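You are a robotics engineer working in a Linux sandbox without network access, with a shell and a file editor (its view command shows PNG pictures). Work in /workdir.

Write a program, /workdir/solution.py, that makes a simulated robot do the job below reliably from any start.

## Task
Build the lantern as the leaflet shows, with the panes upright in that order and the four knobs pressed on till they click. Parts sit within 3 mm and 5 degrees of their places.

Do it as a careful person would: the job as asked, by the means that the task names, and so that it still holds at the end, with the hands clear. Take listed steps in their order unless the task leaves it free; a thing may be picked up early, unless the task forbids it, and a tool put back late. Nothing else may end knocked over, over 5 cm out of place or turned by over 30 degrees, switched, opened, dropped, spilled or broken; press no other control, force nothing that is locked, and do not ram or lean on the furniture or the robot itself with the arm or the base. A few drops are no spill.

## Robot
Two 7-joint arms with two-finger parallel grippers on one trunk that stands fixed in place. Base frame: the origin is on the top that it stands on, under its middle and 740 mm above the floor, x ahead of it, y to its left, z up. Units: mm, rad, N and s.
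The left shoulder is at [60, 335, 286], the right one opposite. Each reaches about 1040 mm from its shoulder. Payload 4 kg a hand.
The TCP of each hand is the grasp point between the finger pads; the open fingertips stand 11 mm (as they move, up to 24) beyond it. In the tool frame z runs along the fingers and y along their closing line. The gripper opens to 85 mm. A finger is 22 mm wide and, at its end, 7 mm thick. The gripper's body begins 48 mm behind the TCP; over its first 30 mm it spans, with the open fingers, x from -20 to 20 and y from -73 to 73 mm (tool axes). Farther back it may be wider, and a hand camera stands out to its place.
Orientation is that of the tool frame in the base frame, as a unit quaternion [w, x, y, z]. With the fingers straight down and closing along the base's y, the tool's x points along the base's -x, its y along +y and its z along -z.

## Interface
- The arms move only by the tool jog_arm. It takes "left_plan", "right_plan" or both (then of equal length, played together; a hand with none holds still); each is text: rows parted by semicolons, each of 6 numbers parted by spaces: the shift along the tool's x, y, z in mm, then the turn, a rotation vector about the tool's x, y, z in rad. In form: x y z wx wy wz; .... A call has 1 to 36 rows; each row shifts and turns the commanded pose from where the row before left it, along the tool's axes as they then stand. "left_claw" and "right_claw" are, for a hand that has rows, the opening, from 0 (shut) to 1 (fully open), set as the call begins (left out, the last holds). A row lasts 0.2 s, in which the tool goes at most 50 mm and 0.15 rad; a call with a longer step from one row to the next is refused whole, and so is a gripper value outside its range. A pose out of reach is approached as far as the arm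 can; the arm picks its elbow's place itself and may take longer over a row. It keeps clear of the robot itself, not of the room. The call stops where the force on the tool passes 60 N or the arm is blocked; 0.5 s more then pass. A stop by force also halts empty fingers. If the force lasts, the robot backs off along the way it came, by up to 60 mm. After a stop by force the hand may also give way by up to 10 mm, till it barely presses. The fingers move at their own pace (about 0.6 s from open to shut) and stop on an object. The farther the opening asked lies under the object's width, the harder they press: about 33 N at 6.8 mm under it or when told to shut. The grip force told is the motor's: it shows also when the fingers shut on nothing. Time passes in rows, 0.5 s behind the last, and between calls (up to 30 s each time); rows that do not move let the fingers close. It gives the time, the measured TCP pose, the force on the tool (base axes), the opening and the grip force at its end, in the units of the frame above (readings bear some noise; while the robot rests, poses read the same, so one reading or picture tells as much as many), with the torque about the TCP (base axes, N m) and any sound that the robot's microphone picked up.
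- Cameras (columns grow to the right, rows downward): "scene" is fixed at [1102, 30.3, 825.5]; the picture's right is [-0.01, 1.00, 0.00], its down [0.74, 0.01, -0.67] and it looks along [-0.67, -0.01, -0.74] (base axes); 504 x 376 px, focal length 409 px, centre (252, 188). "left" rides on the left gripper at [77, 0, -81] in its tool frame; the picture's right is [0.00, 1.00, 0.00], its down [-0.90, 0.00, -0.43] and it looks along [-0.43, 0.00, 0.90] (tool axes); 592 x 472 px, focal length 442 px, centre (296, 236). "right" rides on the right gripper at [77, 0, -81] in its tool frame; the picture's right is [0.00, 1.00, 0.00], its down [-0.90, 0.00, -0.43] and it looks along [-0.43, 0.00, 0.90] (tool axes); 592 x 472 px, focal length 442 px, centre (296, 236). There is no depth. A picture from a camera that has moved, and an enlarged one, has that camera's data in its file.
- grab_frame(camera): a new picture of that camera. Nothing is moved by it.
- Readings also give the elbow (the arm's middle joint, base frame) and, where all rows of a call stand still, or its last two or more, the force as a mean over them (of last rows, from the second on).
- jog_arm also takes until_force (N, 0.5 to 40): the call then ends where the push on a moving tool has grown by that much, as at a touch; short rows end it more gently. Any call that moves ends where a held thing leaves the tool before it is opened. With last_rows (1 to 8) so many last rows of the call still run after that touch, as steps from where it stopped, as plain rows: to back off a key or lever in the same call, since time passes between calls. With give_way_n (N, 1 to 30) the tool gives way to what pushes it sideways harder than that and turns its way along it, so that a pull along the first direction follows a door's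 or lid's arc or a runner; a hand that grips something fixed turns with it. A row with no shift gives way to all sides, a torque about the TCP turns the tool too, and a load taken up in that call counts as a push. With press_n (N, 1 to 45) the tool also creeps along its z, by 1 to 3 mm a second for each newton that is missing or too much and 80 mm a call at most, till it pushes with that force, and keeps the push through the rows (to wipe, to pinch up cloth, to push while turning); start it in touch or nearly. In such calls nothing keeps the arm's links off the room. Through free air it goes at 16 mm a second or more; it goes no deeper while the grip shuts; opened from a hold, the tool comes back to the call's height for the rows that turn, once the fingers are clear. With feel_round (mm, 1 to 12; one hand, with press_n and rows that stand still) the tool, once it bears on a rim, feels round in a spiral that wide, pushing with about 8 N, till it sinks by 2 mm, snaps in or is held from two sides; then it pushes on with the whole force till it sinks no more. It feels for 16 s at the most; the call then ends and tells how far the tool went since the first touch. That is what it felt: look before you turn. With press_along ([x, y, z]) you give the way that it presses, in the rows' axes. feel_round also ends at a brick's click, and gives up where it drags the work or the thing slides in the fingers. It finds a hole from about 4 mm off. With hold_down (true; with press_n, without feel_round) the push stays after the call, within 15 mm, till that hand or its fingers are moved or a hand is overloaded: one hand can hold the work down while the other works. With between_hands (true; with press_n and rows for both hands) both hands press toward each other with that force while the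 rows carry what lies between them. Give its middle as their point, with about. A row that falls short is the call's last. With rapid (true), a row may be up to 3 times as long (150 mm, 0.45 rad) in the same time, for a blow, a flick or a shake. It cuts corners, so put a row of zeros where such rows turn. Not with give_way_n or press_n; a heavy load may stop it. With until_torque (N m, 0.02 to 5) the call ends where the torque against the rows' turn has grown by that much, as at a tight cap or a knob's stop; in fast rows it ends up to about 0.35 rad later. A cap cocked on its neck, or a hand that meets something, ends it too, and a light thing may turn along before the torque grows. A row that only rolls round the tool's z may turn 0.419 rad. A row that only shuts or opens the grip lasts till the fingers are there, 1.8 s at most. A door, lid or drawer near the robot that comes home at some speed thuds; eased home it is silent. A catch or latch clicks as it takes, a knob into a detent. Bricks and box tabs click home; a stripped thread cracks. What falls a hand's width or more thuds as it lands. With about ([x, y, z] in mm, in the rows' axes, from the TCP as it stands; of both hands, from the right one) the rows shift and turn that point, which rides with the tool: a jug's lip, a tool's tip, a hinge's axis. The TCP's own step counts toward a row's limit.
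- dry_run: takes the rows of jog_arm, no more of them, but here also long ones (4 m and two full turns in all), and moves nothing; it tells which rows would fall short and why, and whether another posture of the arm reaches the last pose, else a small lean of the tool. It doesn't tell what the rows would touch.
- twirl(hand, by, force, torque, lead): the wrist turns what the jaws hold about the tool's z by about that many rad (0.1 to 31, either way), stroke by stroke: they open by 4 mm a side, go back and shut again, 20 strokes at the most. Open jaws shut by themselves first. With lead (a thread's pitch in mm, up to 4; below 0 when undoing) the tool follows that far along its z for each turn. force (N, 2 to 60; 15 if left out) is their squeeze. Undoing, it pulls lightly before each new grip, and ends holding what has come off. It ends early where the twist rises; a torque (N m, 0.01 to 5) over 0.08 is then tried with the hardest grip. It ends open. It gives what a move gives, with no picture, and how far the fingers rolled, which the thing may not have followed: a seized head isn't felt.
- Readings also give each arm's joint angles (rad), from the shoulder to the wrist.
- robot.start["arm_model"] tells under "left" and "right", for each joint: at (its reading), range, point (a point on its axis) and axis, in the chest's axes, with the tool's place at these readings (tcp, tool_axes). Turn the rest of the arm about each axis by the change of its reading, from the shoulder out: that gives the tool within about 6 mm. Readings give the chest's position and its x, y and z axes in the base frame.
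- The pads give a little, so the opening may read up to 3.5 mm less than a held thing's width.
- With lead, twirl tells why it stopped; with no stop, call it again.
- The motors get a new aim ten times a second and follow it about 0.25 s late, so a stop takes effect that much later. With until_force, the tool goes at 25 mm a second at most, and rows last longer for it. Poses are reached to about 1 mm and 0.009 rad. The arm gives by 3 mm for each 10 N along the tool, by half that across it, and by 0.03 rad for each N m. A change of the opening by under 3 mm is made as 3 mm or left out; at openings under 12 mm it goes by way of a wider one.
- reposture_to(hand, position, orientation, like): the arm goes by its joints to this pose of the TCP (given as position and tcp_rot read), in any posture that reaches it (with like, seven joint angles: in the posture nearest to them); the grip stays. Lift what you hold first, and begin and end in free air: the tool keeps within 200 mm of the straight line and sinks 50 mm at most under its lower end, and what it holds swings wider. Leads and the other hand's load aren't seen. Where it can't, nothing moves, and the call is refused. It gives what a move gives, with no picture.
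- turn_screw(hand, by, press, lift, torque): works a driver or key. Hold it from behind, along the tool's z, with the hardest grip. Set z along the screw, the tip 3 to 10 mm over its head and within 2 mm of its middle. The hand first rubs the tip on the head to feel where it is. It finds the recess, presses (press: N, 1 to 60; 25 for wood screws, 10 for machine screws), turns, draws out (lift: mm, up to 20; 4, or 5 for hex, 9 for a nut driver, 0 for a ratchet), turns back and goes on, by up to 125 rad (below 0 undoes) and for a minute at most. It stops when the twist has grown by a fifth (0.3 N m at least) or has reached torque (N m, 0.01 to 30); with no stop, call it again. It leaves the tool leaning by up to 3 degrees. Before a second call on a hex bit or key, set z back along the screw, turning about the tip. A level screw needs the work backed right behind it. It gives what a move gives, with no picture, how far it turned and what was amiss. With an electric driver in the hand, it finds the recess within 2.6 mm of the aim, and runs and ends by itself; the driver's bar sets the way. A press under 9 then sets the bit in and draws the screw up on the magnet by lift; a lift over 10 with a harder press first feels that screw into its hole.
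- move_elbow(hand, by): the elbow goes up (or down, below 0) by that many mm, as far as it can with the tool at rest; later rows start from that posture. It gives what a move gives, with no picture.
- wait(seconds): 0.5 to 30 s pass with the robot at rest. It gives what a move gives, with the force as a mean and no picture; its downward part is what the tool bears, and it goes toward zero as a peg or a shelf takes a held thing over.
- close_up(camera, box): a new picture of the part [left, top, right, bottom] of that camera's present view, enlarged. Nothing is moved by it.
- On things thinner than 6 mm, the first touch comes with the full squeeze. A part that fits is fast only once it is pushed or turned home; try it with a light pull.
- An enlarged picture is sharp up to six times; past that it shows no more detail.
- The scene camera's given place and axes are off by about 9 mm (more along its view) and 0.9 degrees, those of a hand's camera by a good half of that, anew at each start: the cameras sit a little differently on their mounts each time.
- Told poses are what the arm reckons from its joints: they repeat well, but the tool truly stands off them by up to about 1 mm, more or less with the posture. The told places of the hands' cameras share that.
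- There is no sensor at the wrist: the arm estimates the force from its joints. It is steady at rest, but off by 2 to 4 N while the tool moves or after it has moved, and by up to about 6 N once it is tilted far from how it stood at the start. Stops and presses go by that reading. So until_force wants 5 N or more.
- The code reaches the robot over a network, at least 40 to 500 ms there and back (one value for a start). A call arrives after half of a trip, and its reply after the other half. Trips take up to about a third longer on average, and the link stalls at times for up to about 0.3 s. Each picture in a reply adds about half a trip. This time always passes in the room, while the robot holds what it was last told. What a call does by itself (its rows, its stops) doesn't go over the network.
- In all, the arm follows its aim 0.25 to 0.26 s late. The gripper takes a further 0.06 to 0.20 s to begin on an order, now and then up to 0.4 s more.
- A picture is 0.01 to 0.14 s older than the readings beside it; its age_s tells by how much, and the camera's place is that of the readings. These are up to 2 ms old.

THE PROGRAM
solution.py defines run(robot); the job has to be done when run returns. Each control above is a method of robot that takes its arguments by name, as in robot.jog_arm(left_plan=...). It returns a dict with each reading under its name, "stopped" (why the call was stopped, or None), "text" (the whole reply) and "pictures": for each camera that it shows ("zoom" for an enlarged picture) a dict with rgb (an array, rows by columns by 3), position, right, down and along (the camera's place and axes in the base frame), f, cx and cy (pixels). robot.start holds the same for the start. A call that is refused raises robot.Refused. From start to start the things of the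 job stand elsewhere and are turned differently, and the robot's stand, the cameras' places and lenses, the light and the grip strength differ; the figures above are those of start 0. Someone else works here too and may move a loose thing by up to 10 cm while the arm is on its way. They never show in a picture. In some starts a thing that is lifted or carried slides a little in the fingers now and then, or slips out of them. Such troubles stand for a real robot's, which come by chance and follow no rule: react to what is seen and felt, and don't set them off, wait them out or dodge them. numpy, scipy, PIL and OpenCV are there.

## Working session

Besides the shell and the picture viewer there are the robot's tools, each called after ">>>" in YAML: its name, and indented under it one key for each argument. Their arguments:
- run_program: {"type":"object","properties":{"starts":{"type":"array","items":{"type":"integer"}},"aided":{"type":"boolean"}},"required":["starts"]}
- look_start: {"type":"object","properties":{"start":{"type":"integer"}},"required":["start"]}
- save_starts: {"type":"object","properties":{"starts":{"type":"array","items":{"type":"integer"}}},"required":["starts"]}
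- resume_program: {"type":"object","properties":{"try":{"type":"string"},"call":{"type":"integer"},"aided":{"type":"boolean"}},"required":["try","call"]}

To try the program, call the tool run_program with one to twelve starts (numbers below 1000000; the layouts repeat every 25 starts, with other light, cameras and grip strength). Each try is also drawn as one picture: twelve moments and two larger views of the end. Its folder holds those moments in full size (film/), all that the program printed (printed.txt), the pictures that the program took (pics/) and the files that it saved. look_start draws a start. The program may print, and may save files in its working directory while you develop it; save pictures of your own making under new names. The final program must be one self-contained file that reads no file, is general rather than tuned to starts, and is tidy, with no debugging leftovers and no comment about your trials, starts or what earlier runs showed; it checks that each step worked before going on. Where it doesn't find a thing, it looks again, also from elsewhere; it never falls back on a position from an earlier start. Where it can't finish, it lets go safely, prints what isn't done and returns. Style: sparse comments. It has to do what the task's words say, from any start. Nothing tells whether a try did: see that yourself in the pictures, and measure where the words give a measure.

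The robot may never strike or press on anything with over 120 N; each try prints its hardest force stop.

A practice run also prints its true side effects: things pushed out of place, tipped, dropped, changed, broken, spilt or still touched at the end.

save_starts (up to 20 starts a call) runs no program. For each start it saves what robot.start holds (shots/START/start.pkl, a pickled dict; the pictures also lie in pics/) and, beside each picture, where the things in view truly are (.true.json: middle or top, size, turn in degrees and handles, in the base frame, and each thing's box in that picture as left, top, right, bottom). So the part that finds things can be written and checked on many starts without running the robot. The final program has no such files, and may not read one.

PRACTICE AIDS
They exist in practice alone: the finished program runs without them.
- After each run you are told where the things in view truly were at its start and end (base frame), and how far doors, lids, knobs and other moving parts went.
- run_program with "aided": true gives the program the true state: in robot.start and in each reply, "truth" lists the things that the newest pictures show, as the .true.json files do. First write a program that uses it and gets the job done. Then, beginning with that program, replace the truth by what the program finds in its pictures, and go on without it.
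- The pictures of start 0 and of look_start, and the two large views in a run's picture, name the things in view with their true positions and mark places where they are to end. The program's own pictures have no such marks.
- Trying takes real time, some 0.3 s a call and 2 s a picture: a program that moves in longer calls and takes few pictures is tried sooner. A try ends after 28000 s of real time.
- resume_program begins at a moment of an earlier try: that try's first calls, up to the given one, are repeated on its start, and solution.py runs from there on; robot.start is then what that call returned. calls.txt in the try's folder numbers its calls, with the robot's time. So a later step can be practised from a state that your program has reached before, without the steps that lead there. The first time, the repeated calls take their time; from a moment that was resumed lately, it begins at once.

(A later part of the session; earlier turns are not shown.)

```bash
cd /workdir; cat src/c_vision.py src/d_arm.py
```

```text
# ---------------------------------------------------------------- seeing

# Hue (degrees) and saturation: no, full, full and no membership; then the least brightness.
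COLOURS = {
    'brown': ((-5, 10, 28, 33), (0.06, 0.14, 1, 2), 0.0),
    'tan': ((22, 27, 40, 46), (0.24, 0.34, 1, 2), 0.1),
    'gold': ((33, 39, 62, 80), (0.3, 0.45, 1, 2), 0.12),
    'paper': ((-190, -180, 180, 190), (-1, 0, 0.13, 0.22), 0.6),
    'white': ((-190, -180, 180, 190), (-1, 0, 0.13, 0.22), 0.72),
    'mat': ((140, 155, 190, 200), (0.12, 0.2, 1, 2), 0.12),
    'pink': ((295, 310, 348, 358), (0.1, 0.2, 1, 2), 0.2),
    'yellow': ((40, 45, 62, 70), (0.3, 0.45, 1, 2), 0.25),
    'green': ((85, 100, 138, 150), (0.15, 0.25, 1, 2), 0.18),
    'blue': ((192, 200, 225, 240), (0.25, 0.4, 1, 2), 0.25),
}


class Camera:
    def __init__(self, robot, name):
        self.robot, self.name = robot, name
        self.mount = Pose()  # where it truly sits, relative to its told place
        self.sight = View(robot.start['pictures'][name], self)

    def shoot(self, points=None, border=12.0):
        """A picture, enlarged to the points and a border (mm) round them if any are given."""
        sight = self.sight
        if points is not None:
            pixels = sight.project(points)
            pad = border * sight.f / norm(points.mean(0) - sight.pose.p)
            low, high = (pixels.min(0) - pad).clip(0, sight.size), (pixels.max(0) + pad).clip(0, sight.size)
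            zoom = min(5.0, *(sight.size / np.maximum(high - low, 1)))
            if zoom > 1.15:
                half = sight.size / zoom / 2
                middle = np.clip((low + high) / 2, half, sight.size - half)
                reply = self.robot.close_up(camera=self.name, box=[int(v) for v in np.r_[middle - half, middle + half]])
                return View(reply['pictures']['zoom'], self)
        return View(self.robot.grab_frame(camera=self.name)['pictures'][self.name], self)


class View:
    def __init__(self, picture, camera):
        self.rgb, self.camera, self.f = np.asarray(picture['rgb']), camera, picture['f']
        u, _, vt = np.linalg.svd(np.c_[picture['right'], picture['down'], picture['along']])
        self.told = Pose(picture['position'], u @ vt)
        self.middle = np.array([picture['cx'], picture['cy']]) - 0.5
        self.size = np.array(self.rgb.shape[1::-1])
        self.blockers = []
        self.maps = {}

    pose = property(lambda self: self.told @ self.camera.mount)

    def without(self, solids):
        view = copy.copy(self)
        view.blockers, view.maps = self.blockers + solids, {}
        return view

    def project(self, points):
        q = self.pose.local(points)
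        return self.middle + self.f * q[..., :2] / np.maximum(q[..., 2:], 1.0)

    def rays(self, pixels):
        return np.c_[(pixels - self.middle) / self.f, np.ones(len(pixels))] @ self.pose.R.T

    def shows(self, points, border=2):
        pixels = self.project(points)
        return ((pixels > border) & (pixels < self.size - 1 - border)).all(-1)

    def layer(self, name):
        """The picture in Lab or HSV, its unblocked part, its lines (as doubled angles) or the membership of a colour."""
        if name in self.maps:
            return self.maps[name]
        if name == 'lab':
            out = cv2.cvtColor(self.rgb.astype(np.float32) / 255, cv2.COLOR_RGB2Lab) * np.float32([1, 1.3, 1.3])
        elif name == 'hsv':
            out = cv2.cvtColor(cv2.GaussianBlur(self.rgb.astype(np.float32) / 255, (0, 0), 0.8), cv2.COLOR_RGB2HSV)
        elif name == 'open':
            rows, columns = np.mgrid[2:self.size[1]:4, 2:self.size[0]:4]
            far = self.pose.p + 3000 * self.rays(np.c_[columns.ravel(), rows.ravel()])
            free = ndimage.minimum_filter(~hidden(far, self.pose.p, self.blockers).reshape(rows.shape), 3)
            out = cv2.resize(free.astype(np.float32), tuple(map(int, self.size)), interpolation=cv2.INTER_NEAREST)
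        elif name == 'lines':
            lab = cv2.GaussianBlur(self.layer('lab'), (0, 0), 0.7)
            slope = ((np.gradient(lab, axis=0) - 1j * np.gradient(lab, axis=1)) ** 2).sum(2)
            out = ndimage.gaussian_filter(slope / (abs(slope) + 25) * self.layer('open'), 1.8)
        elif name == 'board':
            out = self.layer('open') - self.layer('mat')
        elif name == 'stained':
            out = np.max([self.layer(shape.colour) for shape in PANES], axis=0)
        else:
            hues, saturations, dark = COLOURS[name]
            h, s, v = cv2.split(self.layer('hsv'))
            h = (h - np.mean(hues) + 180) % 360 - 180 + np.mean(hues)
            out = (np.interp(h, hues, (0, 1, 1, 0)) * np.interp(s, saturations, (0, 1, 1, 0))
                   * np.interp(v, (dark - 0.08, dark + 0.08), (0, 1))).astype(np.float32) * self.layer('open')
        self.maps[name] = out
        return out

    def sample(self, points, *names):
        pixels = np.rint(self.project(points)).astype(int)
        shown = ((pixels >= 0) & (pixels < self.size)).all(-1)
        pixels[~shown] = 0
        return [self.layer(name)[pixels[..., 1], pixels[..., 0]] * shown for name in names]

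    def probe(self, edges, reach):
        """Looks across each edge for steps in colour: their offsets (mm), their strengths and the way across."""
        pose = self.pose
        points = edges[:, :3]
        across = unit(np.cross(edges[:, 3:], points - pose.p))
        pixels = self.project(points)
        along = unit(self.project(points + 0.1 * edges[:, 3:]) - pixels)
        normal = along[:, ::-1] * (1, -1)
        scale = ((self.project(points + 0.1 * across) - pixels) * normal).sum(1) / 0.1
        span = np.ceil(min(reach * np.median(abs(scale)), 70)) + 4
        steps = np.arange(-span, span + 0.1, 0.5)
        strip = 0
        for side in (-1, 0, 1):
            grid = ((pixels + side * along)[:, None] + steps[:, None] * normal[:, None]).astype(np.float32)
            strip = strip + cv2.remap(self.layer('lab'), grid, None, cv2.INTER_LINEAR, borderMode=cv2.BORDER_REPLICATE)
        slope = norm(ndimage.gaussian_filter1d(strip / 3, 1.8, axis=1, order=1), axis=2) * 2
        before, here, after = slope[:, :-2], slope[:, 1:-1], slope[:, 2:]
        peaks = here * ((here >= before) & (here > after))
        best = np.argsort(-peaks, axis=1)[:, :5]
        fine = steps[1:-1] + 0.25 * (after - before) / np.maximum(2 * here - before - after, 1e-6)
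        height = np.take_along_axis(peaks, best, 1)
        nearby = np.take_along_axis(ndimage.maximum_filter1d(here, 21, axis=1), best, 1)
        strength = height ** 2 / (height ** 2 + 1.5 ** 2) * height / (nearby + 1e-6)
        offsets = np.take_along_axis(fine, best, 1).clip(-span, span) / scale[:, None]
        return offsets, strength, across, 1 / abs(scale)


def visible(things, view, others=()):
    eye = view.pose.p
    edges = np.vstack([moved(t.shape.outline(t.pose.local(eye)), t.pose) for t in things])
    edges = edges[view.shows(edges[:, :3]) & (norm(np.cross(edges[:, 3:], unit(edges[:, :3] - eye)), axis=1) > 0.1)]
    return edges[~hidden(edges[:, :3], eye, solids_of(things) + list(others) + view.blockers)]


def agree(slopes, offsets, strengths, pixel, reach, tries):
    """The small move (in units of doubt) that lays most model edges on picture edges, and the share that it lays there."""
    def support(moves, width):
        miss = (offsets - (moves @ slopes.T)[..., None]) / np.hypot(width, 0.7 * pixel)[:, None]
        return strengths * np.exp(-0.5 * miss.astype(np.float32) ** 2)

    def merit(moves, width):
        return support(moves, width).max(2).mean(1) - 0.004 * (moves ** 2).sum(1)

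    count = slopes.shape[1]
    moves = np.vstack([np.zeros(count), rng.normal(0, 0.8, (tries, count))])
    moves = moves[np.r_[0, np.argsort(-merit(moves, reach / 7))[:min(tries, 8)]]]
    for width in np.geomspace(max(reach / 4, 0.25), 0.15, 8):
        weights = support(moves, width)
        wanted = offsets[np.arange(len(offsets)), weights.argmax(2)]
        weights = weights.max(2) / (width ** 2 + 0.5 * pixel ** 2) / 8
        normal = np.einsum('mn,ni,nj->mij', weights, slopes, slopes) + np.eye(count)
        moves = np.linalg.solve(normal, ((weights * wanted) @ slopes)[..., None])[..., 0]
    best = moves[merit(moves, 0.2).argmax()]
    return best, float(support(best[None], 0.3).max(2).mean())


def fit(things, views, twists, reach, others=(), pivot=None):
    """Moves the things as one until their edges lie on those in the views. Gives the share of edges that match."""
    share = 0.0
    for part, tries in ((1, 300), (0.4, 0)):
        centre = things[0].centre if pivot is None else pivot
        rows = []
        for view in views:
            edges = visible(things, view, others)
            if len(edges):
                edges = edges[np.linspace(0, len(edges) - 1, min(len(edges), 1200 // len(views))).astype(int)]
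                offsets, strengths, across, pixel = view.probe(edges, reach * part)
                rows.append((np.c_[across, np.cross(edges[:, :3] - centre, across)] @ twists.T, offsets, strengths, pixel))
        if sum(len(row[0]) for row in rows) < 12:
            return 0.0
        move, share = agree(*map(np.concatenate, zip(*rows)), reach * part, tries)
        displace(things, Pose(centre).twisted(move @ twists) @ Pose(-centre))
    return share


def level(shift, yaw, lift=0.3):
    return freedom([X * shift, Y * shift, Z * lift], [Z * yaw * DEG])


def loose(shift, angle):
    return freedom(np.eye(3) * shift, np.eye(3) * angle * DEG)


def coverage(points, colour, views):
    """How much of each set of points has the colour, over the views that show it."""
    hits = seen = 0
    for view in views:
        member, shown = view.sample(points, colour, 'open')
        hits, seen = hits + member.sum(-1), seen + shown.sum(-1)
    return hits / np.maximum(seen, 0.7 * points.shape[-2] * min(len(views), 2))


def likeness(shape, places, turns, views, count):
    """How well the colours and lines of the views speak for the shape in each of the poses."""
    def placed(points):
        return places[:, None] + points[:count] @ turns.transpose(0, 2, 1)

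    marks = sum(weight * coverage(placed(points), colour, views) for (colour, weight), points in shape.cues.items())
    edges = shape.edges[::len(shape.edges) // count + 1]
    points, ahead = placed(edges[:, :3]), placed(edges[:, :3] + edges[:, 3:])
    for view in views:
        way = unit(view.project(ahead) - view.project(points)) @ (1, -1j)
        marks += (view.sample(points, 'lines')[0] * way ** 2).real.mean(1) * 1.5 / len(views)
    return marks


def propose(shape, views, rests, allowed, keep, tumble=0.0):
    """Poses in which the shape, resting in one of the given ways, fills a patch of its colour; the likeliest first."""
    def spun(turns, angles):
        return Rotation.from_rotvec(angles).as_matrix() @ turns

    core, n = shape.inside.mean(0), 40000
    places, turns = [np.zeros((0, 3))], [np.zeros((0, 3, 3))]
    for view in views:
        pixels = np.argwhere(view.layer(shape.colour) > 0.5)[:, ::-1]
        if len(pixels):
            rays = view.rays(rng.choice(pixels, n))
            which = rng.integers(len(rests), size=n)
            R = spun(np.array([r.R for r in rests])[which], np.outer(rng.uniform(-np.pi, np.pi, n), Z))
            arms = np.einsum('nij,nj->ni', R, rng.choice(shape.inside, n))
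            drop = np.array([r.p[2] for r in rests])[which] + arms[:, 2] - view.pose.p[2]
            p = view.pose.p + rays * (drop / np.minimum(rays[:, 2], -0.05))[:, None] - arms
            good = np.flatnonzero(allowed(p + R @ core))[:12000 // len(views)]
            places.append(p[good])
            turns.append(R[good])
    places, turns = np.concatenate(places), np.concatenate(turns)
    if not len(places):
        return []
    order = np.argsort(-likeness(shape, places, turns, views, 50))
    cells = np.floor(np.c_[(places + turns @ core)[:, :2] / max(0.4 * shape.radius, 25), turns[:, :2, 0], turns[:, 2, 2] + 0.5])
    best = order[np.sort(np.unique(cells[order], axis=0, return_index=True)[1])[:20 + 12 * keep]]
    places, turns = places[best], turns[best]
    for size in np.geomspace(0.3, 0.015, 14):
        noise = rng.normal(0, size, (len(places), 16, 6)) * np.linspace(0, 1, 16)[:, None]
        noise = noise.reshape(-1, 6) * (1, 1, tumble / 8, tumble, tumble, 1.5 + tumble)
        p, R = places.repeat(16, 0), turns.repeat(16, 0)
        Rs = spun(R, noise[:, 3:])
        ps = p + (R - Rs) @ core + noise[:, :3] * shape.radius * 0.6
        marks = likeness(shape, ps, Rs, views, 120).reshape(-1, 16)
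        best = 16 * np.arange(len(places)) + marks.argmax(1)
        places, turns = ps[best], Rs[best]
    found = []
    for k in np.argsort(-marks.max(1)):
        pose = Pose(places[k], turns[k])
        if marks[k].max() > 0.1 and all(norm(pose @ core - other.pose @ core) > 17 for other in found):
            found.append(Thing(shape, pose))
    return found[:keep]


def filled(thing, views, others=()):
    """The share of the thing's unhidden body that has its colour."""
    hits = seen = 0
    for view in views:
        points = thing.pose @ thing.shape.inside
        member, shown = view.sample(points[~hidden(points, view.pose.p, others)], thing.shape.colour, 'open')
        hits, seen = hits + member.sum(), seen + shown.sum()
    return hits / max(seen, 20)


def calibrate(camera, things, views, others=()):
    """Finds the camera's mount from views of things that stood still. Gives the mismatch (mm) of each view."""
    first = things[0].pose
    seen = []
    for view in views:
        trial = copies(things)
        fit(trial, [view], level(6, 2, 4), 14, others)
        fit(trial, [view], loose(2, 0.5), 4, others)
        share = fit(trial, [view], loose(1, 0.5), 2, others)
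        edges = visible(trial, view, others)[:, :3]
        if share > 0.4:
            seen.append((view, trial[0].pose.local(edges), view.project(edges)))
    if len(seen) < 4:
        return None

    def misses(x):
        camera.mount = Pose().twisted(x[:6])
        pose = first.twisted(np.r_[x[6:8], -first.p[2], 0, 0, x[8]])
        return pose, [(v.project(pose @ p) - pixels).ravel() * norm(v.pose.p - pose.p) / v.f / len(p) ** 0.5
                      for v, p, pixels in seen]

    doubt = np.r_[[5] * 3, [0.01] * 3, 50, 50, 1]
    x = least_squares(lambda x: np.concatenate(misses(x)[1] + [0.1 * x / doubt]), np.zeros(9), x_scale=doubt).x
    pose, left = misses(x)
    displace(things, pose @ first.inv())
    return np.array([norm(miss) for miss in left])


def align(view, things, shift, angle, others=()):
    """Corrects the place of the view's camera so that it sees the things where they are known to be."""
    eye, trial = view.pose, copies(things)
    reach = 2.5 * angle * DEG * norm(eye.p - things[0].centre)
    share = fit(trial, [view], freedom(turns=eye.R.T * angle * DEG), reach, others, eye.p)
    if shift:
        share = fit(trial, [view], loose(shift, shift / 20), 2 * shift, others)
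    if share > 0.3:
        view.camera.mount = view.told.inv() @ things[0].pose @ trial[0].pose.inv() @ eye
    return share > 0.3


# ---------------------------------------------------------------- the arms

HAND_DOWN = np.diag([1.0, -1.0, -1.0])
LENS = Pose((77, 0, -81.25), turn((-0.349, -0.349, 1.5426)))
FULL_OPEN, STANDOFF = 85.0, 50.0
PALM = [rod(46, -330, -72), box((40, -16, -122), (102, 16, -72)), box((30, -48, -170), (72, 48, -140))]


def fingertip(width):
    """How far the fingertips stand beyond the TCP at this opening."""
    return min(24.0, np.sqrt(57 ** 2 - (width / 2 - 5) ** 2) - 32)


def linkage(width):
    """The joints of one finger as (y, z): inner and outer pivot, elbow, outer and inner end."""
    link = np.array([width / 2 - 5, np.sqrt(57 ** 2 - (width / 2 - 5) ** 2)])
    inner, outer = np.array([12.7, -77]), np.array([30.6, -83.5])
    return inner, outer, outer + 31.8 * heading(bearing(link) - 56 * DEG)[:2], outer + link + (0, 0.1), inner + link


@lru_cache
def finger_points(width):
    tip = fingertip(width)
    pads = [(x, y, tip - z) for x in np.linspace(-11, 11, 7) for y in (0, 3.5, 7) for z in (0, 4, 9, 16, 24, 34)]
    backs = [(x, 14, tip - z) for x in (-7, 0, 7) for z in (10, 17, 25, 34)]
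    side = np.array(pads + backs) + (0, width / 2, 0)
    return np.vstack([side, side * (1, -1, 1)])


@lru_cache
def hand_balls(width):
    """The hand behind its fingertips, as rows of a centre and a radius."""
    inner, outer, elbow, knuckle, root = linkage(width)
    heel = np.array([width / 2 + 8, fingertip(width) - 40])
    links = ((inner, root, 12), (outer, elbow, 6), (elbow, knuckle, 6), (knuckle, heel, 6))
    side = [(s * x, *p, 8) for a, b, x in links for p in np.linspace(a, b, 6) for s in (-1, 1)]
    side += [(0, 16, -80, 22), (0, 6, -110, 38), (-46, 8, -108, 18), (-46, 8, -128, 18), (54, 32, -155, 17), (54, 11, -155, 17)]
    middle = [(82, 0, -93, 22), (55, 0, -110, 13)] + [(0, 0, z, 49) for z in range(-150, -320, -32)]
    return np.vstack([side, np.array(side) * (1, -1, 1, 1), middle])


def finger_solids(width):
    tip, half = fingertip(width), width / 2
    parts = (((-12, half - 0.7, tip - 39), (12, half + 8, tip + 1)), ((-9, half, tip - 45), (9, half + 17, tip)),
             ((-21, half - 1, -80), (21, half + 38, tip - 35)))
    return [box(np.multiply(a, (1, s, 1)), np.multiply(b, (1, s, 1))) for a, b in parts for s in (-1, 1)]


def dots(points, radius=0.0):
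    return np.c_[points, np.full(len(points), radius)]


def gaps(points, solids, within=80.0):
    """How far each point is from the table and the solids; exact up to within."""
    out = points[:, 2].copy()
    low, high = points.min(0), points.max(0)
    for solid in solids:
        if norm(solid.pose.p - solid.pose.p.clip(low, high)) < norm(solid.half) + within:
            out = np.minimum(out, solid.distance(points))
    return out


def clearance(balls, poses, solids):
    points = np.vstack([pose @ balls[:, :3] for pose in poses])
    return (gaps(points, solids).reshape(len(poses), -1) - balls[:, 3]).min(1)


class Chain:
    """One arm's kinematics."""

    def __init__(self, model, chest):
        self.zero, self.limits = np.array(model['at']), np.array(model['range']).T
        self.points = chest @ model['point']
        self.axes = unit(np.array(model['axis']) @ chest.R.T)
        self.tool = chest @ Pose(model['tcp'], np.array(model['tool_axes']).T)
        self.sense = np.sign(self.axes[0, 2])
        self.foot = flat(self.points[0])
        self.shoulder = self.foot + Z * self.points[1, 2]

    def forward(self, q):
        R, p = np.eye(3), np.zeros(3)
        points, axes = np.empty((7, 3)), np.empty((7, 3))
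        for k, angle in enumerate(q - self.zero):
            points[k], axes[k] = R @ self.points[k] + p, R @ self.axes[k]
            R = turn(axes[k] * angle) @ R
            p = points[k] - R @ self.points[k]
        return Pose(p, R) @ self.tool, points, axes

    def solve(self, q, goal):
        """The nearest joint angles that reach the goal, or None."""
        low, high = self.limits[0] + 0.03, self.limits[1] - 0.03
        for _ in range(25):
            tool, points, axes = self.forward(q)
            miss = np.r_[(goal.p - tool.p) / 300, rotvec(goal.R @ tool.R.T)]
            if norm(miss) < 0.002:
                return q
            slopes = np.r_[np.cross(axes, tool.p - points).T / 300, axes.T]
            for _ in range(2):
                step = slopes.T @ np.linalg.solve(slopes @ slopes.T + 1e-4 * np.eye(6), miss)
                slopes = slopes * ~(((q <= low) & (step < 0)) | ((q >= high) & (step > 0)))
            q = np.clip(q + step * min(1, 0.3 / max(abs(step).max(), 1e-9)), low, high)
        return None

    def polar(self, pose):
        """Distance and bearing from the arm's foot, height, the tool's lean (two parts) and its spin."""
        out = pose.p - self.foot
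        R = turn(-Z * bearing(out)) @ pose.R
        lean = swing(-Z, R[:, 2])
        return np.r_[norm(out[:2]), bearing(out), out[2], rotvec(lean)[:2], bearing(lean.T @ R[:, 0])]

    def from_polar(self, c):
        R = turn(Z * c[1]) @ turn((c[3], c[4], 0)) @ turn(Z * c[5]) @ HAND_DOWN
        return Pose(self.foot + c[0] * heading(c[1]) + Z * c[2], R)

    def stretch(self, pose):
        return norm(pose.p - 310 * pose.z - self.shoulder)

    def posture(self, pose):
        """Joint angles with the elbow up that reach the pose with some room to spare, or None."""
        wrist = pose.p - 310 * pose.z - self.shoulder
        d, upper, lower = norm(wrist), 421, 314
        if not 250 < d < 725:
            return None
        elbow = np.arccos((d * d - upper ** 2 - lower ** 2) / (2 * upper * lower))
        shoulder = between(wrist, Z) - np.arcsin(lower * np.sin(elbow) / d)
        spin = wrap(bearing(swing(pose.z, -Z) @ pose.x) - bearing(wrist))
        bend = np.pi - shoulder - elbow - np.arcsin(pose.z @ heading(bearing(wrist)))
        seed = np.array([self.sense * bearing(wrist), shoulder, 0, elbow, 0, bend, self.sense * spin])
        q = self.solve(seed.clip(*self.limits), pose)
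        return q if q is not None and abs(q - seed).max() < 1.3 else None

    def balls(self, q):
        points = self.forward(q)[1]
        return dots(np.vstack([np.linspace(points[2], points[3], 5), np.linspace(points[3], points[5], 7)]), 52)


class Arm:
    def __init__(self, robot, name):
        start = robot.start
        self.robot, self.name, self.camera = robot, name, Camera(robot, name)
        self.chain = Chain(start['arm_model'][name], Pose(start['chest position'], np.array(start['chest axes']).T))
        self.offsets = [(self.camera.sight.told @ LENS.inv()).p - start[name + '_position']]
        self.load = self.grip = None  # the thing held, and its pose in the tool's frame
        self.calibrated = False
        self.drifts = [np.zeros(3)]  # how far the tool lately stood off its aim
        self.read(start)
        self.aim = self.tool

    def read(self, reply):
        """Takes over a reply's readings, with the tool's place in the same terms as its camera's."""
        w, x, y, z = reply[self.name + '_tcp_rot']
        self.reply = reply
        self.told = np.array(reply[self.name + '_position'])
        self.place(Pose(self.told + np.median(self.offsets[-9:], axis=0), Rotation.from_quat([x, y, z, w]).as_matrix()))
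        self.width = reply[self.name + '_width']
        self.force = np.array(reply.get(self.name + '_mean force', reply[self.name + '_wrist_force']))
        self.joints = np.array(reply[self.name + '_joint angles'])

    def place(self, tool):
        self.tool = tool
        if self.load:
            self.load.pose = tool @ self.grip

    def plan_text(self, poses):
        steps = [a.inv() @ b for a, b in zip([self.aim] + poses, poses)]
        return '; '.join(' '.join(f'{v:.6f}' for v in np.r_[s.p, Rotation.from_matrix(s.R).as_rotvec()]) for s in steps)

    def jog(self, poses, width=None, **options):
        """Sends the tool through the poses, one a row. Gives why it was stopped, or None."""
        if width is not None:
            options[self.name + '_claw'] = float(np.clip(width / FULL_OPEN, 0, 1))
        for k in range(0, len(poses), 36):
            part = poses[k:k + 36]
            self.read(self.robot.jog_arm(**{self.name + '_plan': self.plan_text(part)}, **options))
            stopped = self.reply['stopped']
            forced = stopped or 'press_n' in options
            if forced or norm(part[-1].p - self.aim.p) > 45 or norm(part[-1].R - self.aim.R) > 0.03:
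                self.drifts = []
            self.aim = self.tool if forced else part[-1]
            self.drifts.append(self.tool.p - self.aim.p)
            if self.load and self.width < 1.2:
                lost, self.load = self.load, None
                raise Trouble(f'the {lost.shape.name} slipped out of the fingers')
            if stopped:
                return stopped
        return None

    def aiming(self, goal):
        """The aim that brings the tool to a goal close by."""
        return Pose(goal.p - np.mean(self.drifts[-4:], axis=0), goal.R @ self.tool.R.T @ self.aim.R)

    def hold(self, thing, grip):
        self.load, self.grip = thing, grip
        self.place(self.tool)

    def release(self, width):
        self.load = None
        self.set_width(width)

    def way(self, goal, step, start=None):
        start = start or self.aim
        count = int(max(norm(goal.p - start.p) / step, norm(rotvec(goal.R @ start.R.T)) / min(0.14, step / 100))) + 1
        return [start.toward(goal, (k + 1) / count) for k in range(count)]

    def glide(self, goal, step=15.0, rest=1, **options):
        return self.jog(self.way(goal, step) + [goal] * rest, **options)

    def set_width(self, width):
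        self.jog([self.aim] * 4, width)

    def allows(self, poses):
        poses = [poses[k] for k in np.unique(np.linspace(len(poses) - 1, 0, min(len(poses), 36)).astype(int))]
        try:
            return 'fall short' not in self.robot.dry_run(**{self.name + '_plan': self.plan_text(poses)})['text']
        except self.robot.Refused:
            return False

    def bulk(self, width=None):
        width = self.width if width is None else width
        parts = [hand_balls(width), dots(finger_points(width)[::5], 3)]
        if self.load:
            parts.append(dots(self.grip @ np.vstack([self.load.shape.corners, self.load.shape.inside[:60]]), 1))
        return np.vstack(parts)

    def routes(self, goal):
        """Ways to the goal that swing round the arm's foot, low ones first."""
        a, b = self.chain.polar(self.aim), self.chain.polar(goal)
        wound = self.chain.sense * self.joints[6]
        a[5] = wound + wrap(a[5] - wound)
        spins = sorted((s for s in b[5] + np.array([0, -2, 2]) * np.pi if abs(s) < 3.9), key=lambda s: abs(s - a[5]) + 2 * abs(s))
        for height in (None, 0, 30, 60, 100, 150, 210, 280):
            for spin, steep in itertools.product(spins, (0,) if height is None else (0, 0.2)):
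                end = np.r_[b[:5], spin]
                stops = [a, end]
                if height is not None:
                    stops[1:1] = [a + steep * (end - a), end - steep * (end - a)]
                    stops[1][2] = stops[2][2] = max(a[2], b[2]) + height
                path = []
                for c, d in zip(stops, stops[1:]):
                    change = d - c
                    length = norm(change[:3] * (1, max(c[0], d[0]), 1))
                    angle = np.hypot(change[1] + change[5], norm(change[3:5]))
                    for s in np.linspace(c, d, int(max(length / 32, angle / 0.13)) + 2)[1:]:
                        path += self.way(self.chain.from_polar(s), 45, path[-1] if path else None)
                yield path

    def follows(self, path, solids):
        q = self.joints
        for pose in path:
            q = self.chain.solve(q, pose)
            if q is None or clearance(self.chain.balls(q), [Pose()], solids)[0] < 10:
                return False
        return True

    def travel(self, goal, solids, width=None, margin=25.0):
        """Goes to the goal by a way that keeps clear of the solids."""
        bulk = self.bulk() if width is None else np.vstack([self.bulk(), self.bulk(width)])
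        ends = clearance(bulk, [self.aim, goal], solids)
        refusals = 0
        for path in self.routes(goal):
            dense = [a.toward(b, s) for a, b in zip([self.aim] + path, path) for s in (0.5, 1)]
            away = np.array([[norm(pose.p - end.p) for end in (self.aim, goal)] for pose in dense])
            needed = np.minimum(margin, (ends - 1.5 + 0.12 * np.maximum(away - 30, 0)).min(1))
            if refusals < 4 and (clearance(bulk, dense, solids) > needed).all() and self.follows(path, solids):
                if self.allows(path):
                    eased = [dense[0]] + path[:-1] + [dense[-2], goal, goal]
                    stopped = self.jog(eased, width)
                    if stopped or norm(self.tool.p - goal.p) > 4 or norm(rotvec(goal.R.T @ self.tool.R)) > 0.04:
                        self.aim = self.tool
                        raise Trouble(f'the {self.name} arm did not arrive ({stopped})')
                    return True
                refusals += 1
        return False

    def reposture(self, goal):
        x, y, z, w = Rotation.from_matrix(goal.R).as_quat()
        self.read(self.robot.reposture_to(hand=self.name, position=goal.p.tolist(), orientation=[w, x, y, z],
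                                          like=self.chain.posture(goal).tolist()))
        self.aim = self.tool

    def solids(self):
        links = [ball(radius, centre) for *centre, radius in self.chain.balls(self.joints)]
        return [s.at(self.tool) for s in finger_solids(self.width) + PALM] + links

    def sight(self, tool):
        """The view that the camera would have with the tool there; it holds no fresh picture."""
        self.camera.sight.told = tool @ LENS
        return self.camera.sight

    def look(self, points=None, border=12.0):
        self.sight(self.tool)
        view = self.camera.shoot(points, border)
        self.place(view.told @ LENS.inv())
        self.offsets.append(self.tool.p - self.told)
        view.blockers = [s.at(self.tool).grown(0 if self.calibrated else 6) for s in finger_solids(self.width)]
        return view
```

```bash
cd /workdir; cat src/e_bench.py src/f_plan.py
```

```text
# ---------------------------------------------------------------- finding things

def rests(shape):
    """The ways in which a loose part may lie on the mat or on a board."""
    turns = [turn(X * lean * DEG) for lean in ((0,) if shape is FRAME else (0, 0, 45, 90, 90, 140))]
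    return [Pose(Z * (floor - (shape.hull @ R[2]).min()), R) for R in turns for floor in (0, 9, 16)]


def look_alikes(shape):
    """The poses, in its own frame, for which a part is easily mistaken."""
    if shape is POST:
        turns = [q.R @ turn(X * flip) for q in QUARTERS for flip in (0, np.pi)]
    elif shape is KNOB:
        turns = [swing(Z, np.array(axis)) for axis in itertools.product((0, 1, -1), repeat=3) if any(axis)]
    else:
        turns = [np.eye(3)] + [turn(X * np.pi)] * (shape is TEALIGHT)
    core = Z * shape.inside[:, 2].mean()
    return [Pose(core - R @ core, R) for R in turns]


def likeliest(guesses, views, others):
    """Fits each guess to the views, the better ones again. Gives the best and the share of its edges that match."""
    def improve(guess, scale):
        size = guess.shape.radius
        standing_flat = size > 100 or guess.shape is BASE
        twists, reach = (level(5, 2, 1), 12) if standing_flat else (loose(2, 220 / size), 5)
        share = fit([guess], views, twists * scale, reach * scale, others)
        sunk = max(0, -gaps(guess.pose @ guess.shape.hull, others).min() - 3)
        return share + 0.5 * filled(guess, views, others) - 0.04 * sunk, share, guess

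    if not guesses:
        return None, 0.0
    for scale, keep in ((1, 8), (0.7, 4), (0.45, 2), (0.3, 1)):
        results = sorted((improve(guess, scale) for guess in guesses), key=lambda result: -result[0])[:keep]
        guesses = [guess for _, _, guess in results]
    return guesses[0], results[0][1]


class Bench:
    """What is known of the table, and the looking that keeps it true."""

    def __init__(self, robot):
        self.arms = [Arm(robot, 'right'), Arm(robot, 'left')]
        self.scene = Camera(robot, 'scene')
        self.things, self.built, self.boards = [], [], []
        self.unknown = 280.0  # how high things may stand that have not been found yet

    def trunk(self):
        return [rod(47, 0, 340, *arm.chain.foot[:2]) for arm in self.arms] + [rod(52, 0, 700)]

    def others(self, *things):
        return solids_of([t for t in self.things if t not in things])

    def obstacles(self, *things):
        idle = [s for arm in self.arms if arm is not self.arm for s in arm.solids()]
        roof = [box((0, -700, -1), (1200, 700, self.unknown))]
        return self.others(self.arm.load, *things) + self.trunk() + idle + roof

    def overview(self, points=None, border=15.0):
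        view = self.scene.shoot(points, border)
        view.blockers = [s for arm in self.arms for s in arm.solids()]
        return view

    def home(self, arm):
        return arm.chain.from_polar([330, 0.5 * np.sign(arm.chain.foot[1]), 420, 0, 0, 0])

    def unfold(self):
        for arm in self.arms:
            high = arm.chain.polar(arm.tool)
            high[0], high[2] = min(high[0], 520), 400
            arm.glide(arm.aim.shifted(Z * 30), 30, 0)
            arm.glide(arm.chain.from_polar(high), 40, 0)
        for arm in self.arms[::-1]:
            arm.reposture(self.home(arm))

    def go(self, goal, width=None, margin=25.0):
        if not self.arm.travel(goal, self.obstacles(), width, margin):
            raise Trouble(f'the {self.arm.name} arm found no free way')

    def use(self, arm):
        if arm is not self.arm:
            self.go(self.home(self.arm))
            self.arm = arm
        if not arm.calibrated:
            self.calibrate()

    def vantage(self, point, distance, spin=0, lean=0, aside=0.0):
        """The tool's pose from which its camera sees the point, a little aside of the picture's middle."""
        R = turn(Z * bearing(point - self.arm.chain.foot)) @ turn(Y * lean * DEG) @ turn(Z * spin * DEG) @ HAND_DOWN
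        return Pose(point - R @ (LENS @ (distance * unit(np.array([aside, -0.12, 1])))), R)

    def can_stand(self, tool):
        arm = self.arm
        return clearance(arm.bulk(FULL_OPEN), [tool], self.obstacles())[0] > 25 and arm.chain.posture(tool) is not None

    def view_from(self, tools, points=None, border=25.0):
        """A picture from the first of the tool's poses that the arm can take, in a list; else an empty list."""
        for tool in itertools.islice(filter(self.can_stand, tools), 5):
            if self.arm.travel(tool, self.obstacles(), None if self.arm.load else FULL_OPEN):
                return [self.arm.look(points, border)]
        return []

    def views_of(self, thing, count, border=25.0):
        """Pictures of the thing from different sides, with as little as possible in the way."""
        arm, views, centre = self.arm, [], thing.centre
        points = thing.pose @ thing.shape.inside[:30]
        near = [s for s in self.others(thing) + self.trunk() if s.distance(centre[None])[0] < 150]
        distance = 130 + 1.7 * (thing.shape.radius + border)
        choices = []
        for farther, *angles in itertools.product((1, 1.25, 1.6), (0, -50, 50, -100, 100, 180), (0, -20, 20, -40), (0, -0.36, 0.36)):
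            tool = self.vantage(centre, distance * farther, *angles)
            sight = arm.sight(tool)
            covered = hidden(points, sight.pose.p, near + [s.at(tool) for s in finger_solids(FULL_OPEN)]).mean()
            choices.append((3 * farther + 6 * covered - 6 * sight.shows(thing.corners, 15).mean(), tool))

        def cost(choice):
            own, tool = choice
            alike = sum(max(0, 1 - between(tool @ LENS.p - centre, v.pose.p - centre) / (38 * DEG)) for v in views)
            return own + 6 * alike + norm(rotvec(tool.R @ arm.aim.R.T)) + 0.5 * between(tool.z, -Z) + norm(tool.p - arm.aim.p) / 1000

        for _ in range(count):
            views += self.view_from([tool for _, tool in sorted(choices, key=cost)], thing.corners, border)
        return views

    def vacant(self, points, *things):
        """Whether a thing not yet accounted for could have its middle at these points."""
        loose_things = self.others(*things, *self.boards) + self.trunk()
        return (gaps(points + Z * 0.1, loose_things, 5) > 1) & (points[:, 0] > -60) & (norm(points[:, :2], axis=1) < 1100)

    def inspect(self, thing, ways=None, border=25.0):
        """Looks closely where the thing is thought to be and settles its pose. Tells whether it is there."""
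        shape, core = thing.shape, thing.pose @ thing.shape.inside.mean(0)
        self.views = views = self.views_of(thing, 3 if shape is KNOB else 2, border)
        guesses = copies([thing]) + propose(shape, views, ways or rests(shape), keep=2, tumble=0 if ways else 1.5, allowed=lambda p: (
            norm(p - core, axis=1) < border + 0.5 * shape.radius) & self.vacant(p, thing))
        others = self.others(thing)
        best, share = likeliest(guesses, views, others)
        if best:
            best, share = likeliest([Thing(shape, best.pose @ change) for change in look_alikes(shape)], views, others)
        if share < (0.35 if self.arm.calibrated else 0.25) or filled(best, views, others) < 0.35:
            return False
        if shape in (TEALIGHT, KNOB) and best.lean < 7 * DEG:
            displace([best], Pose(best.centre, swing(best.pose.z, Z)) @ Pose(-best.centre))
        thing.pose = best.pose
        return True

    def glances(self, near):
        """Fresh pictures, first round the given places and then of the whole table."""
        for point in near:
            yield self.views_of(Thing(KNOB, Pose(flat(point) + Z * 16)), 2, 160)
        yield [self.overview()]
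        for reach, angle in ((200, 0), (200, 70), (450, 55), (450, 25), (450, -5), (750, 5), (750, 25), (750, 45)):
            point = self.arm.chain.foot + reach * heading(-angle * DEG * np.sign(self.arm.chain.foot[1]))
            yield self.view_from(self.vantage(point, far, 0, lean) for far in (480, 580) for lean in (0, -20, -40))

    def sightings(self, shape, views, keep, ways=None):
        known = [s.grown(2) for s in self.others(*self.boards) + self.trunk()]
        return propose(shape, [v.without(known) for v in views], ways or rests(shape), self.vacant, keep)

    def find(self, shape, views=(), near=(), ways=None):
        """Finds a thing of this shape that is not accounted for yet."""
        for pictures in itertools.chain([list(views)], self.glances(near)):
            for thing in self.sightings(shape, pictures, 2, ways):
                if self.inspect(thing, ways, 40):
                    self.things.append(thing)
                    return thing
        raise Trouble(f'no {shape.name} was found')

    def calibrate(self):
        """Measures the hand camera's mount on the lantern."""
        arm, base = self.arm, self.built[0]
        corners = np.vstack([t.corners for t in self.built])
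        middle, close = flat(base.centre) + Z * corners[:, 2].mean(), 235 + corners[:, 2].max()
        views = []
        for spin, aside, farther in ((0, -0.36, 120), (0, 0.36, 120), (110, 0, 0), (40, -0.2, 0), (-40, 0.2, 0), (-110, 0, 0)):
            views += self.view_from((self.vantage(middle, close + farther + more, spin, 0, aside) for more in (0, 50, 100, 150)), corners)
        for _ in range(2):
            misses = calibrate(arm.camera, self.built, views, self.others(*self.built))
        if misses is None or len(misses) < 5 or misses.max() > 0.9:
            arm.camera.mount = Pose()
            raise Trouble(f'the {arm.name} camera could not be measured')
        arm.calibrated = True

    def add_rack(self, shape, picture):
        rack = self.find(shape, [picture], ways=[Pose()])
        rack.shape = POST_BOARD if shape is POST_RACK else PANE_BOARD
        self.boards.append(rack)
        return rack.pose

    def survey(self):
        self.things, self.built, self.boards, self.unknown = [], [], [], 280.0
        self.picture = picture = self.overview()
        base = self.find(BASE, [picture], ways=[Pose()])
        self.built.append(base)
        align(picture, [base], 0, 1.2)
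        views = [picture] + self.views
        guesses = [t for t in self.sightings(LEAFLET, views, 8, [LEAFLET_REST]) if flat(base.centre - t.centre) @ t.pose.z > 0]
        leaflet, share = likeliest(guesses, views, [])
        if share < 0.25:
            raise Trouble('no leaflet was found')
        self.things.append(leaflet)
        self.unknown = 125.0
        self.calibrate()
        fit([leaflet], self.views, level(4, 1), 10)
        align(picture, [base], 0, 0.4)

        pose = self.add_rack(PANE_RACK, picture)
        orders = [[Thing(shape, pose @ slot) for shape, slot in zip(PANES, slots)] for slots in itertools.permutations(SLOTS)]
        self.things += max(orders, key=lambda panes: sum(filled(t, self.views) for t in panes))
        self.things += self.sightings(FRAME, self.views + [picture], 1)
        pose = self.add_rack(POST_RACK, picture)
        self.things += [Thing(POST, pose @ hole) for hole in HOLES]
        align(picture, self.things, 4, 0.2)
        self.things += self.sightings(TEALIGHT, self.views + [picture], 1)
        self.things += self.sightings(KNOB, self.views, 4)
        self.unknown = 0.0


# ---------------------------------------------------------------- planning a grasp

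Grasp = namedtuple('Grasp', 'cost hand width tilt')  # hand: the tool in the part's frame; tilt is None if the hold is rough
Plan = namedtuple('Plan', 'cost arm grasp opening')


def pinches(point, across, down, width, depths, most_tilt, rough=False):
    """Ways to close along across on a point of the part, with the fingertips so deep beyond it."""
    for tilt in range(-most_tilt, most_tilt + 1, 15):
        along = turn(across * tilt * DEG) @ down
        R = np.c_[np.cross(across, along), across, along]
        for (rank, depth), aside in itertools.product(enumerate(depths), (0, -5.5, 5.5)):
            hand = Pose(point + R @ (aside, 0, depth - fingertip(width)), R)
            yield Grasp(0.5 * rank + 0.1 * abs(aside) + 10 * rough, hand, width, None if rough else abs(tilt))


def grasps(part):
    shape, down = part.shape, -Z @ part.pose.R
    compass = [heading(angle * DEG) for angle in range(0, 360, 15)]
    if shape is TEALIGHT:
        families = [(Z * 11, way, -Z, 37, (8, 5), 180) for way in compass]
    elif shape is KNOB:
        families = [(Z * 13, way, -Z, 19.4, (9, 6, 4), 180) for way in compass]
        families += [(Z * 11, way @ part.pose.R, down, 23, (7, 4), 60, True) for way in compass]
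    elif shape is POST:
        families = [(Z * height, way, -Z, 16, (18, 10, 6, 3.5), 90) for way in compass[::6] for height in (84, 60)]
    elif shape is FRAME:
        families = [(way * 44 + Z * 5, way * side, -Z, 24, (3.3, 1.8, 0.2, -1.3), 45) for way in compass[::6] for side in (-1, 1)]
    else:
        families = [(Z * 88, Y * side, -Z, 3, (14, 8), 90) for side in (-1, 1)]
    return [grasp for family in families for grasp in pinches(*family)]


def effort(arm, tool):
    spin = arm.chain.polar(tool)[5]
    return ((between(tool.z, -Z) / (35 * DEG)) ** 2 + (spin / (140 * DEG)) ** 2 + (tool.y[2] / 0.4) ** 2
            + max(0, arm.chain.stretch(tool) - 685) / 15)


def room(arm, tool, openings, solids):
    """The least gap round the fingers as they come to the pose, or 0 where the hand or the arm can't go."""
    poses = [tool, tool.shifted(-20 * tool.z), tool.shifted(-STANDOFF * tool.z), tool.shifted(30 * Z)]
    gap = clearance(dots(np.vstack([finger_points(width) for width in openings])), poses, solids).min()
    if gap < 1.2 or clearance(np.vstack([hand_balls(width) for width in openings]), poses, solids).min() < 3:
        return 0.0
    for pose in poses[::2]:
        q = arm.chain.posture(pose)
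        if q is None or clearance(arm.chain.balls(q), [Pose()], solids)[0] < 15:
            return 0.0
    return gap


def apart(a, b):
    return norm(a.p - b.p) + 100 * norm(rotvec(a.R @ b.R.T))


class Planner:
    """Chooses the arm, the grasp and the place for one part."""

    def __init__(self, part, solids, failures):
        self.part, self.solids, self.failures = part, solids, failures
        self.known = {}

    def rough_cost(self, arm, tool):
        return effort(arm, tool) + sum(4 * max(0, 1 - apart(tool, failed) / 60) for failed in self.failures)

    def cramp(self, arm, tool, width):
        """The extra cost of a tight spot, and how far the fingers may open there."""
        key = (arm.name, *np.round(tool.p, 1), *np.round(tool.R.ravel(), 2))
            self.known[key] = np.inf, None
            for extra, spare in ((0, 14), (1.5, 7)):
                gap = room(arm, tool, (width, min(width + spare, FULL_OPEN)), self.solids)
                if gap:
                    self.known[key] = extra + 0.3 * max(0, 3 - gap), min(width + spare, FULL_OPEN)
                    break

    def place(self, arm, grasp, places, bound=np.inf):
        """The cheapest of the (cost, pose) places that the part can be brought to in this grasp: cost, pose, opening."""
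        best = (bound, None, None)
        tools = [(cost, pose, pose @ grasp.hand) for cost, pose in places if cost < bound]
        options = [(cost + self.rough_cost(arm, tool), pose, tool) for cost, pose, tool in tools if tool.z[2] < -0.4]
        for cost, pose, tool in sorted(options, key=lambda option: option[0])[:40]:
            if cost >= best[0]:
                break
            extra, opening = self.cramp(arm, tool, grasp.width)
            if cost + extra < best[0]:
                best = (cost + extra, pose, opening)
        return best

    def grasp(self, arms, places_for):
        """The cheapest plan over the (cost, arm) choices."""
        tools = [(grasp, self.part.pose @ grasp.hand) for grasp in grasps(self.part)]
        options = [(cost + grasp.cost + self.rough_cost(arm, tool), arm, grasp, tool) for grasp, tool in tools
                   for cost, arm in arms if tool.z[2] < -0.4 and arm.chain.stretch(tool) < 725]
        best = Plan(np.inf, None, None, None)
        for cost, arm, grasp, tool in sorted(options, key=lambda option: option[0]):
            if cost >= best.cost:
                break
            extra, opening = self.cramp(arm, tool, grasp.width)
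            if cost + extra < best.cost:
                more, pose, _ = self.place(arm, grasp, places_for(arm, grasp), best.cost - cost - extra)
                if pose:
                    best = Plan(cost + extra + more, arm, grasp, opening)
        if best.arm is None:
            raise Trouble(f'the {self.part.shape.name} lies where no hand can take it')
        return best
```

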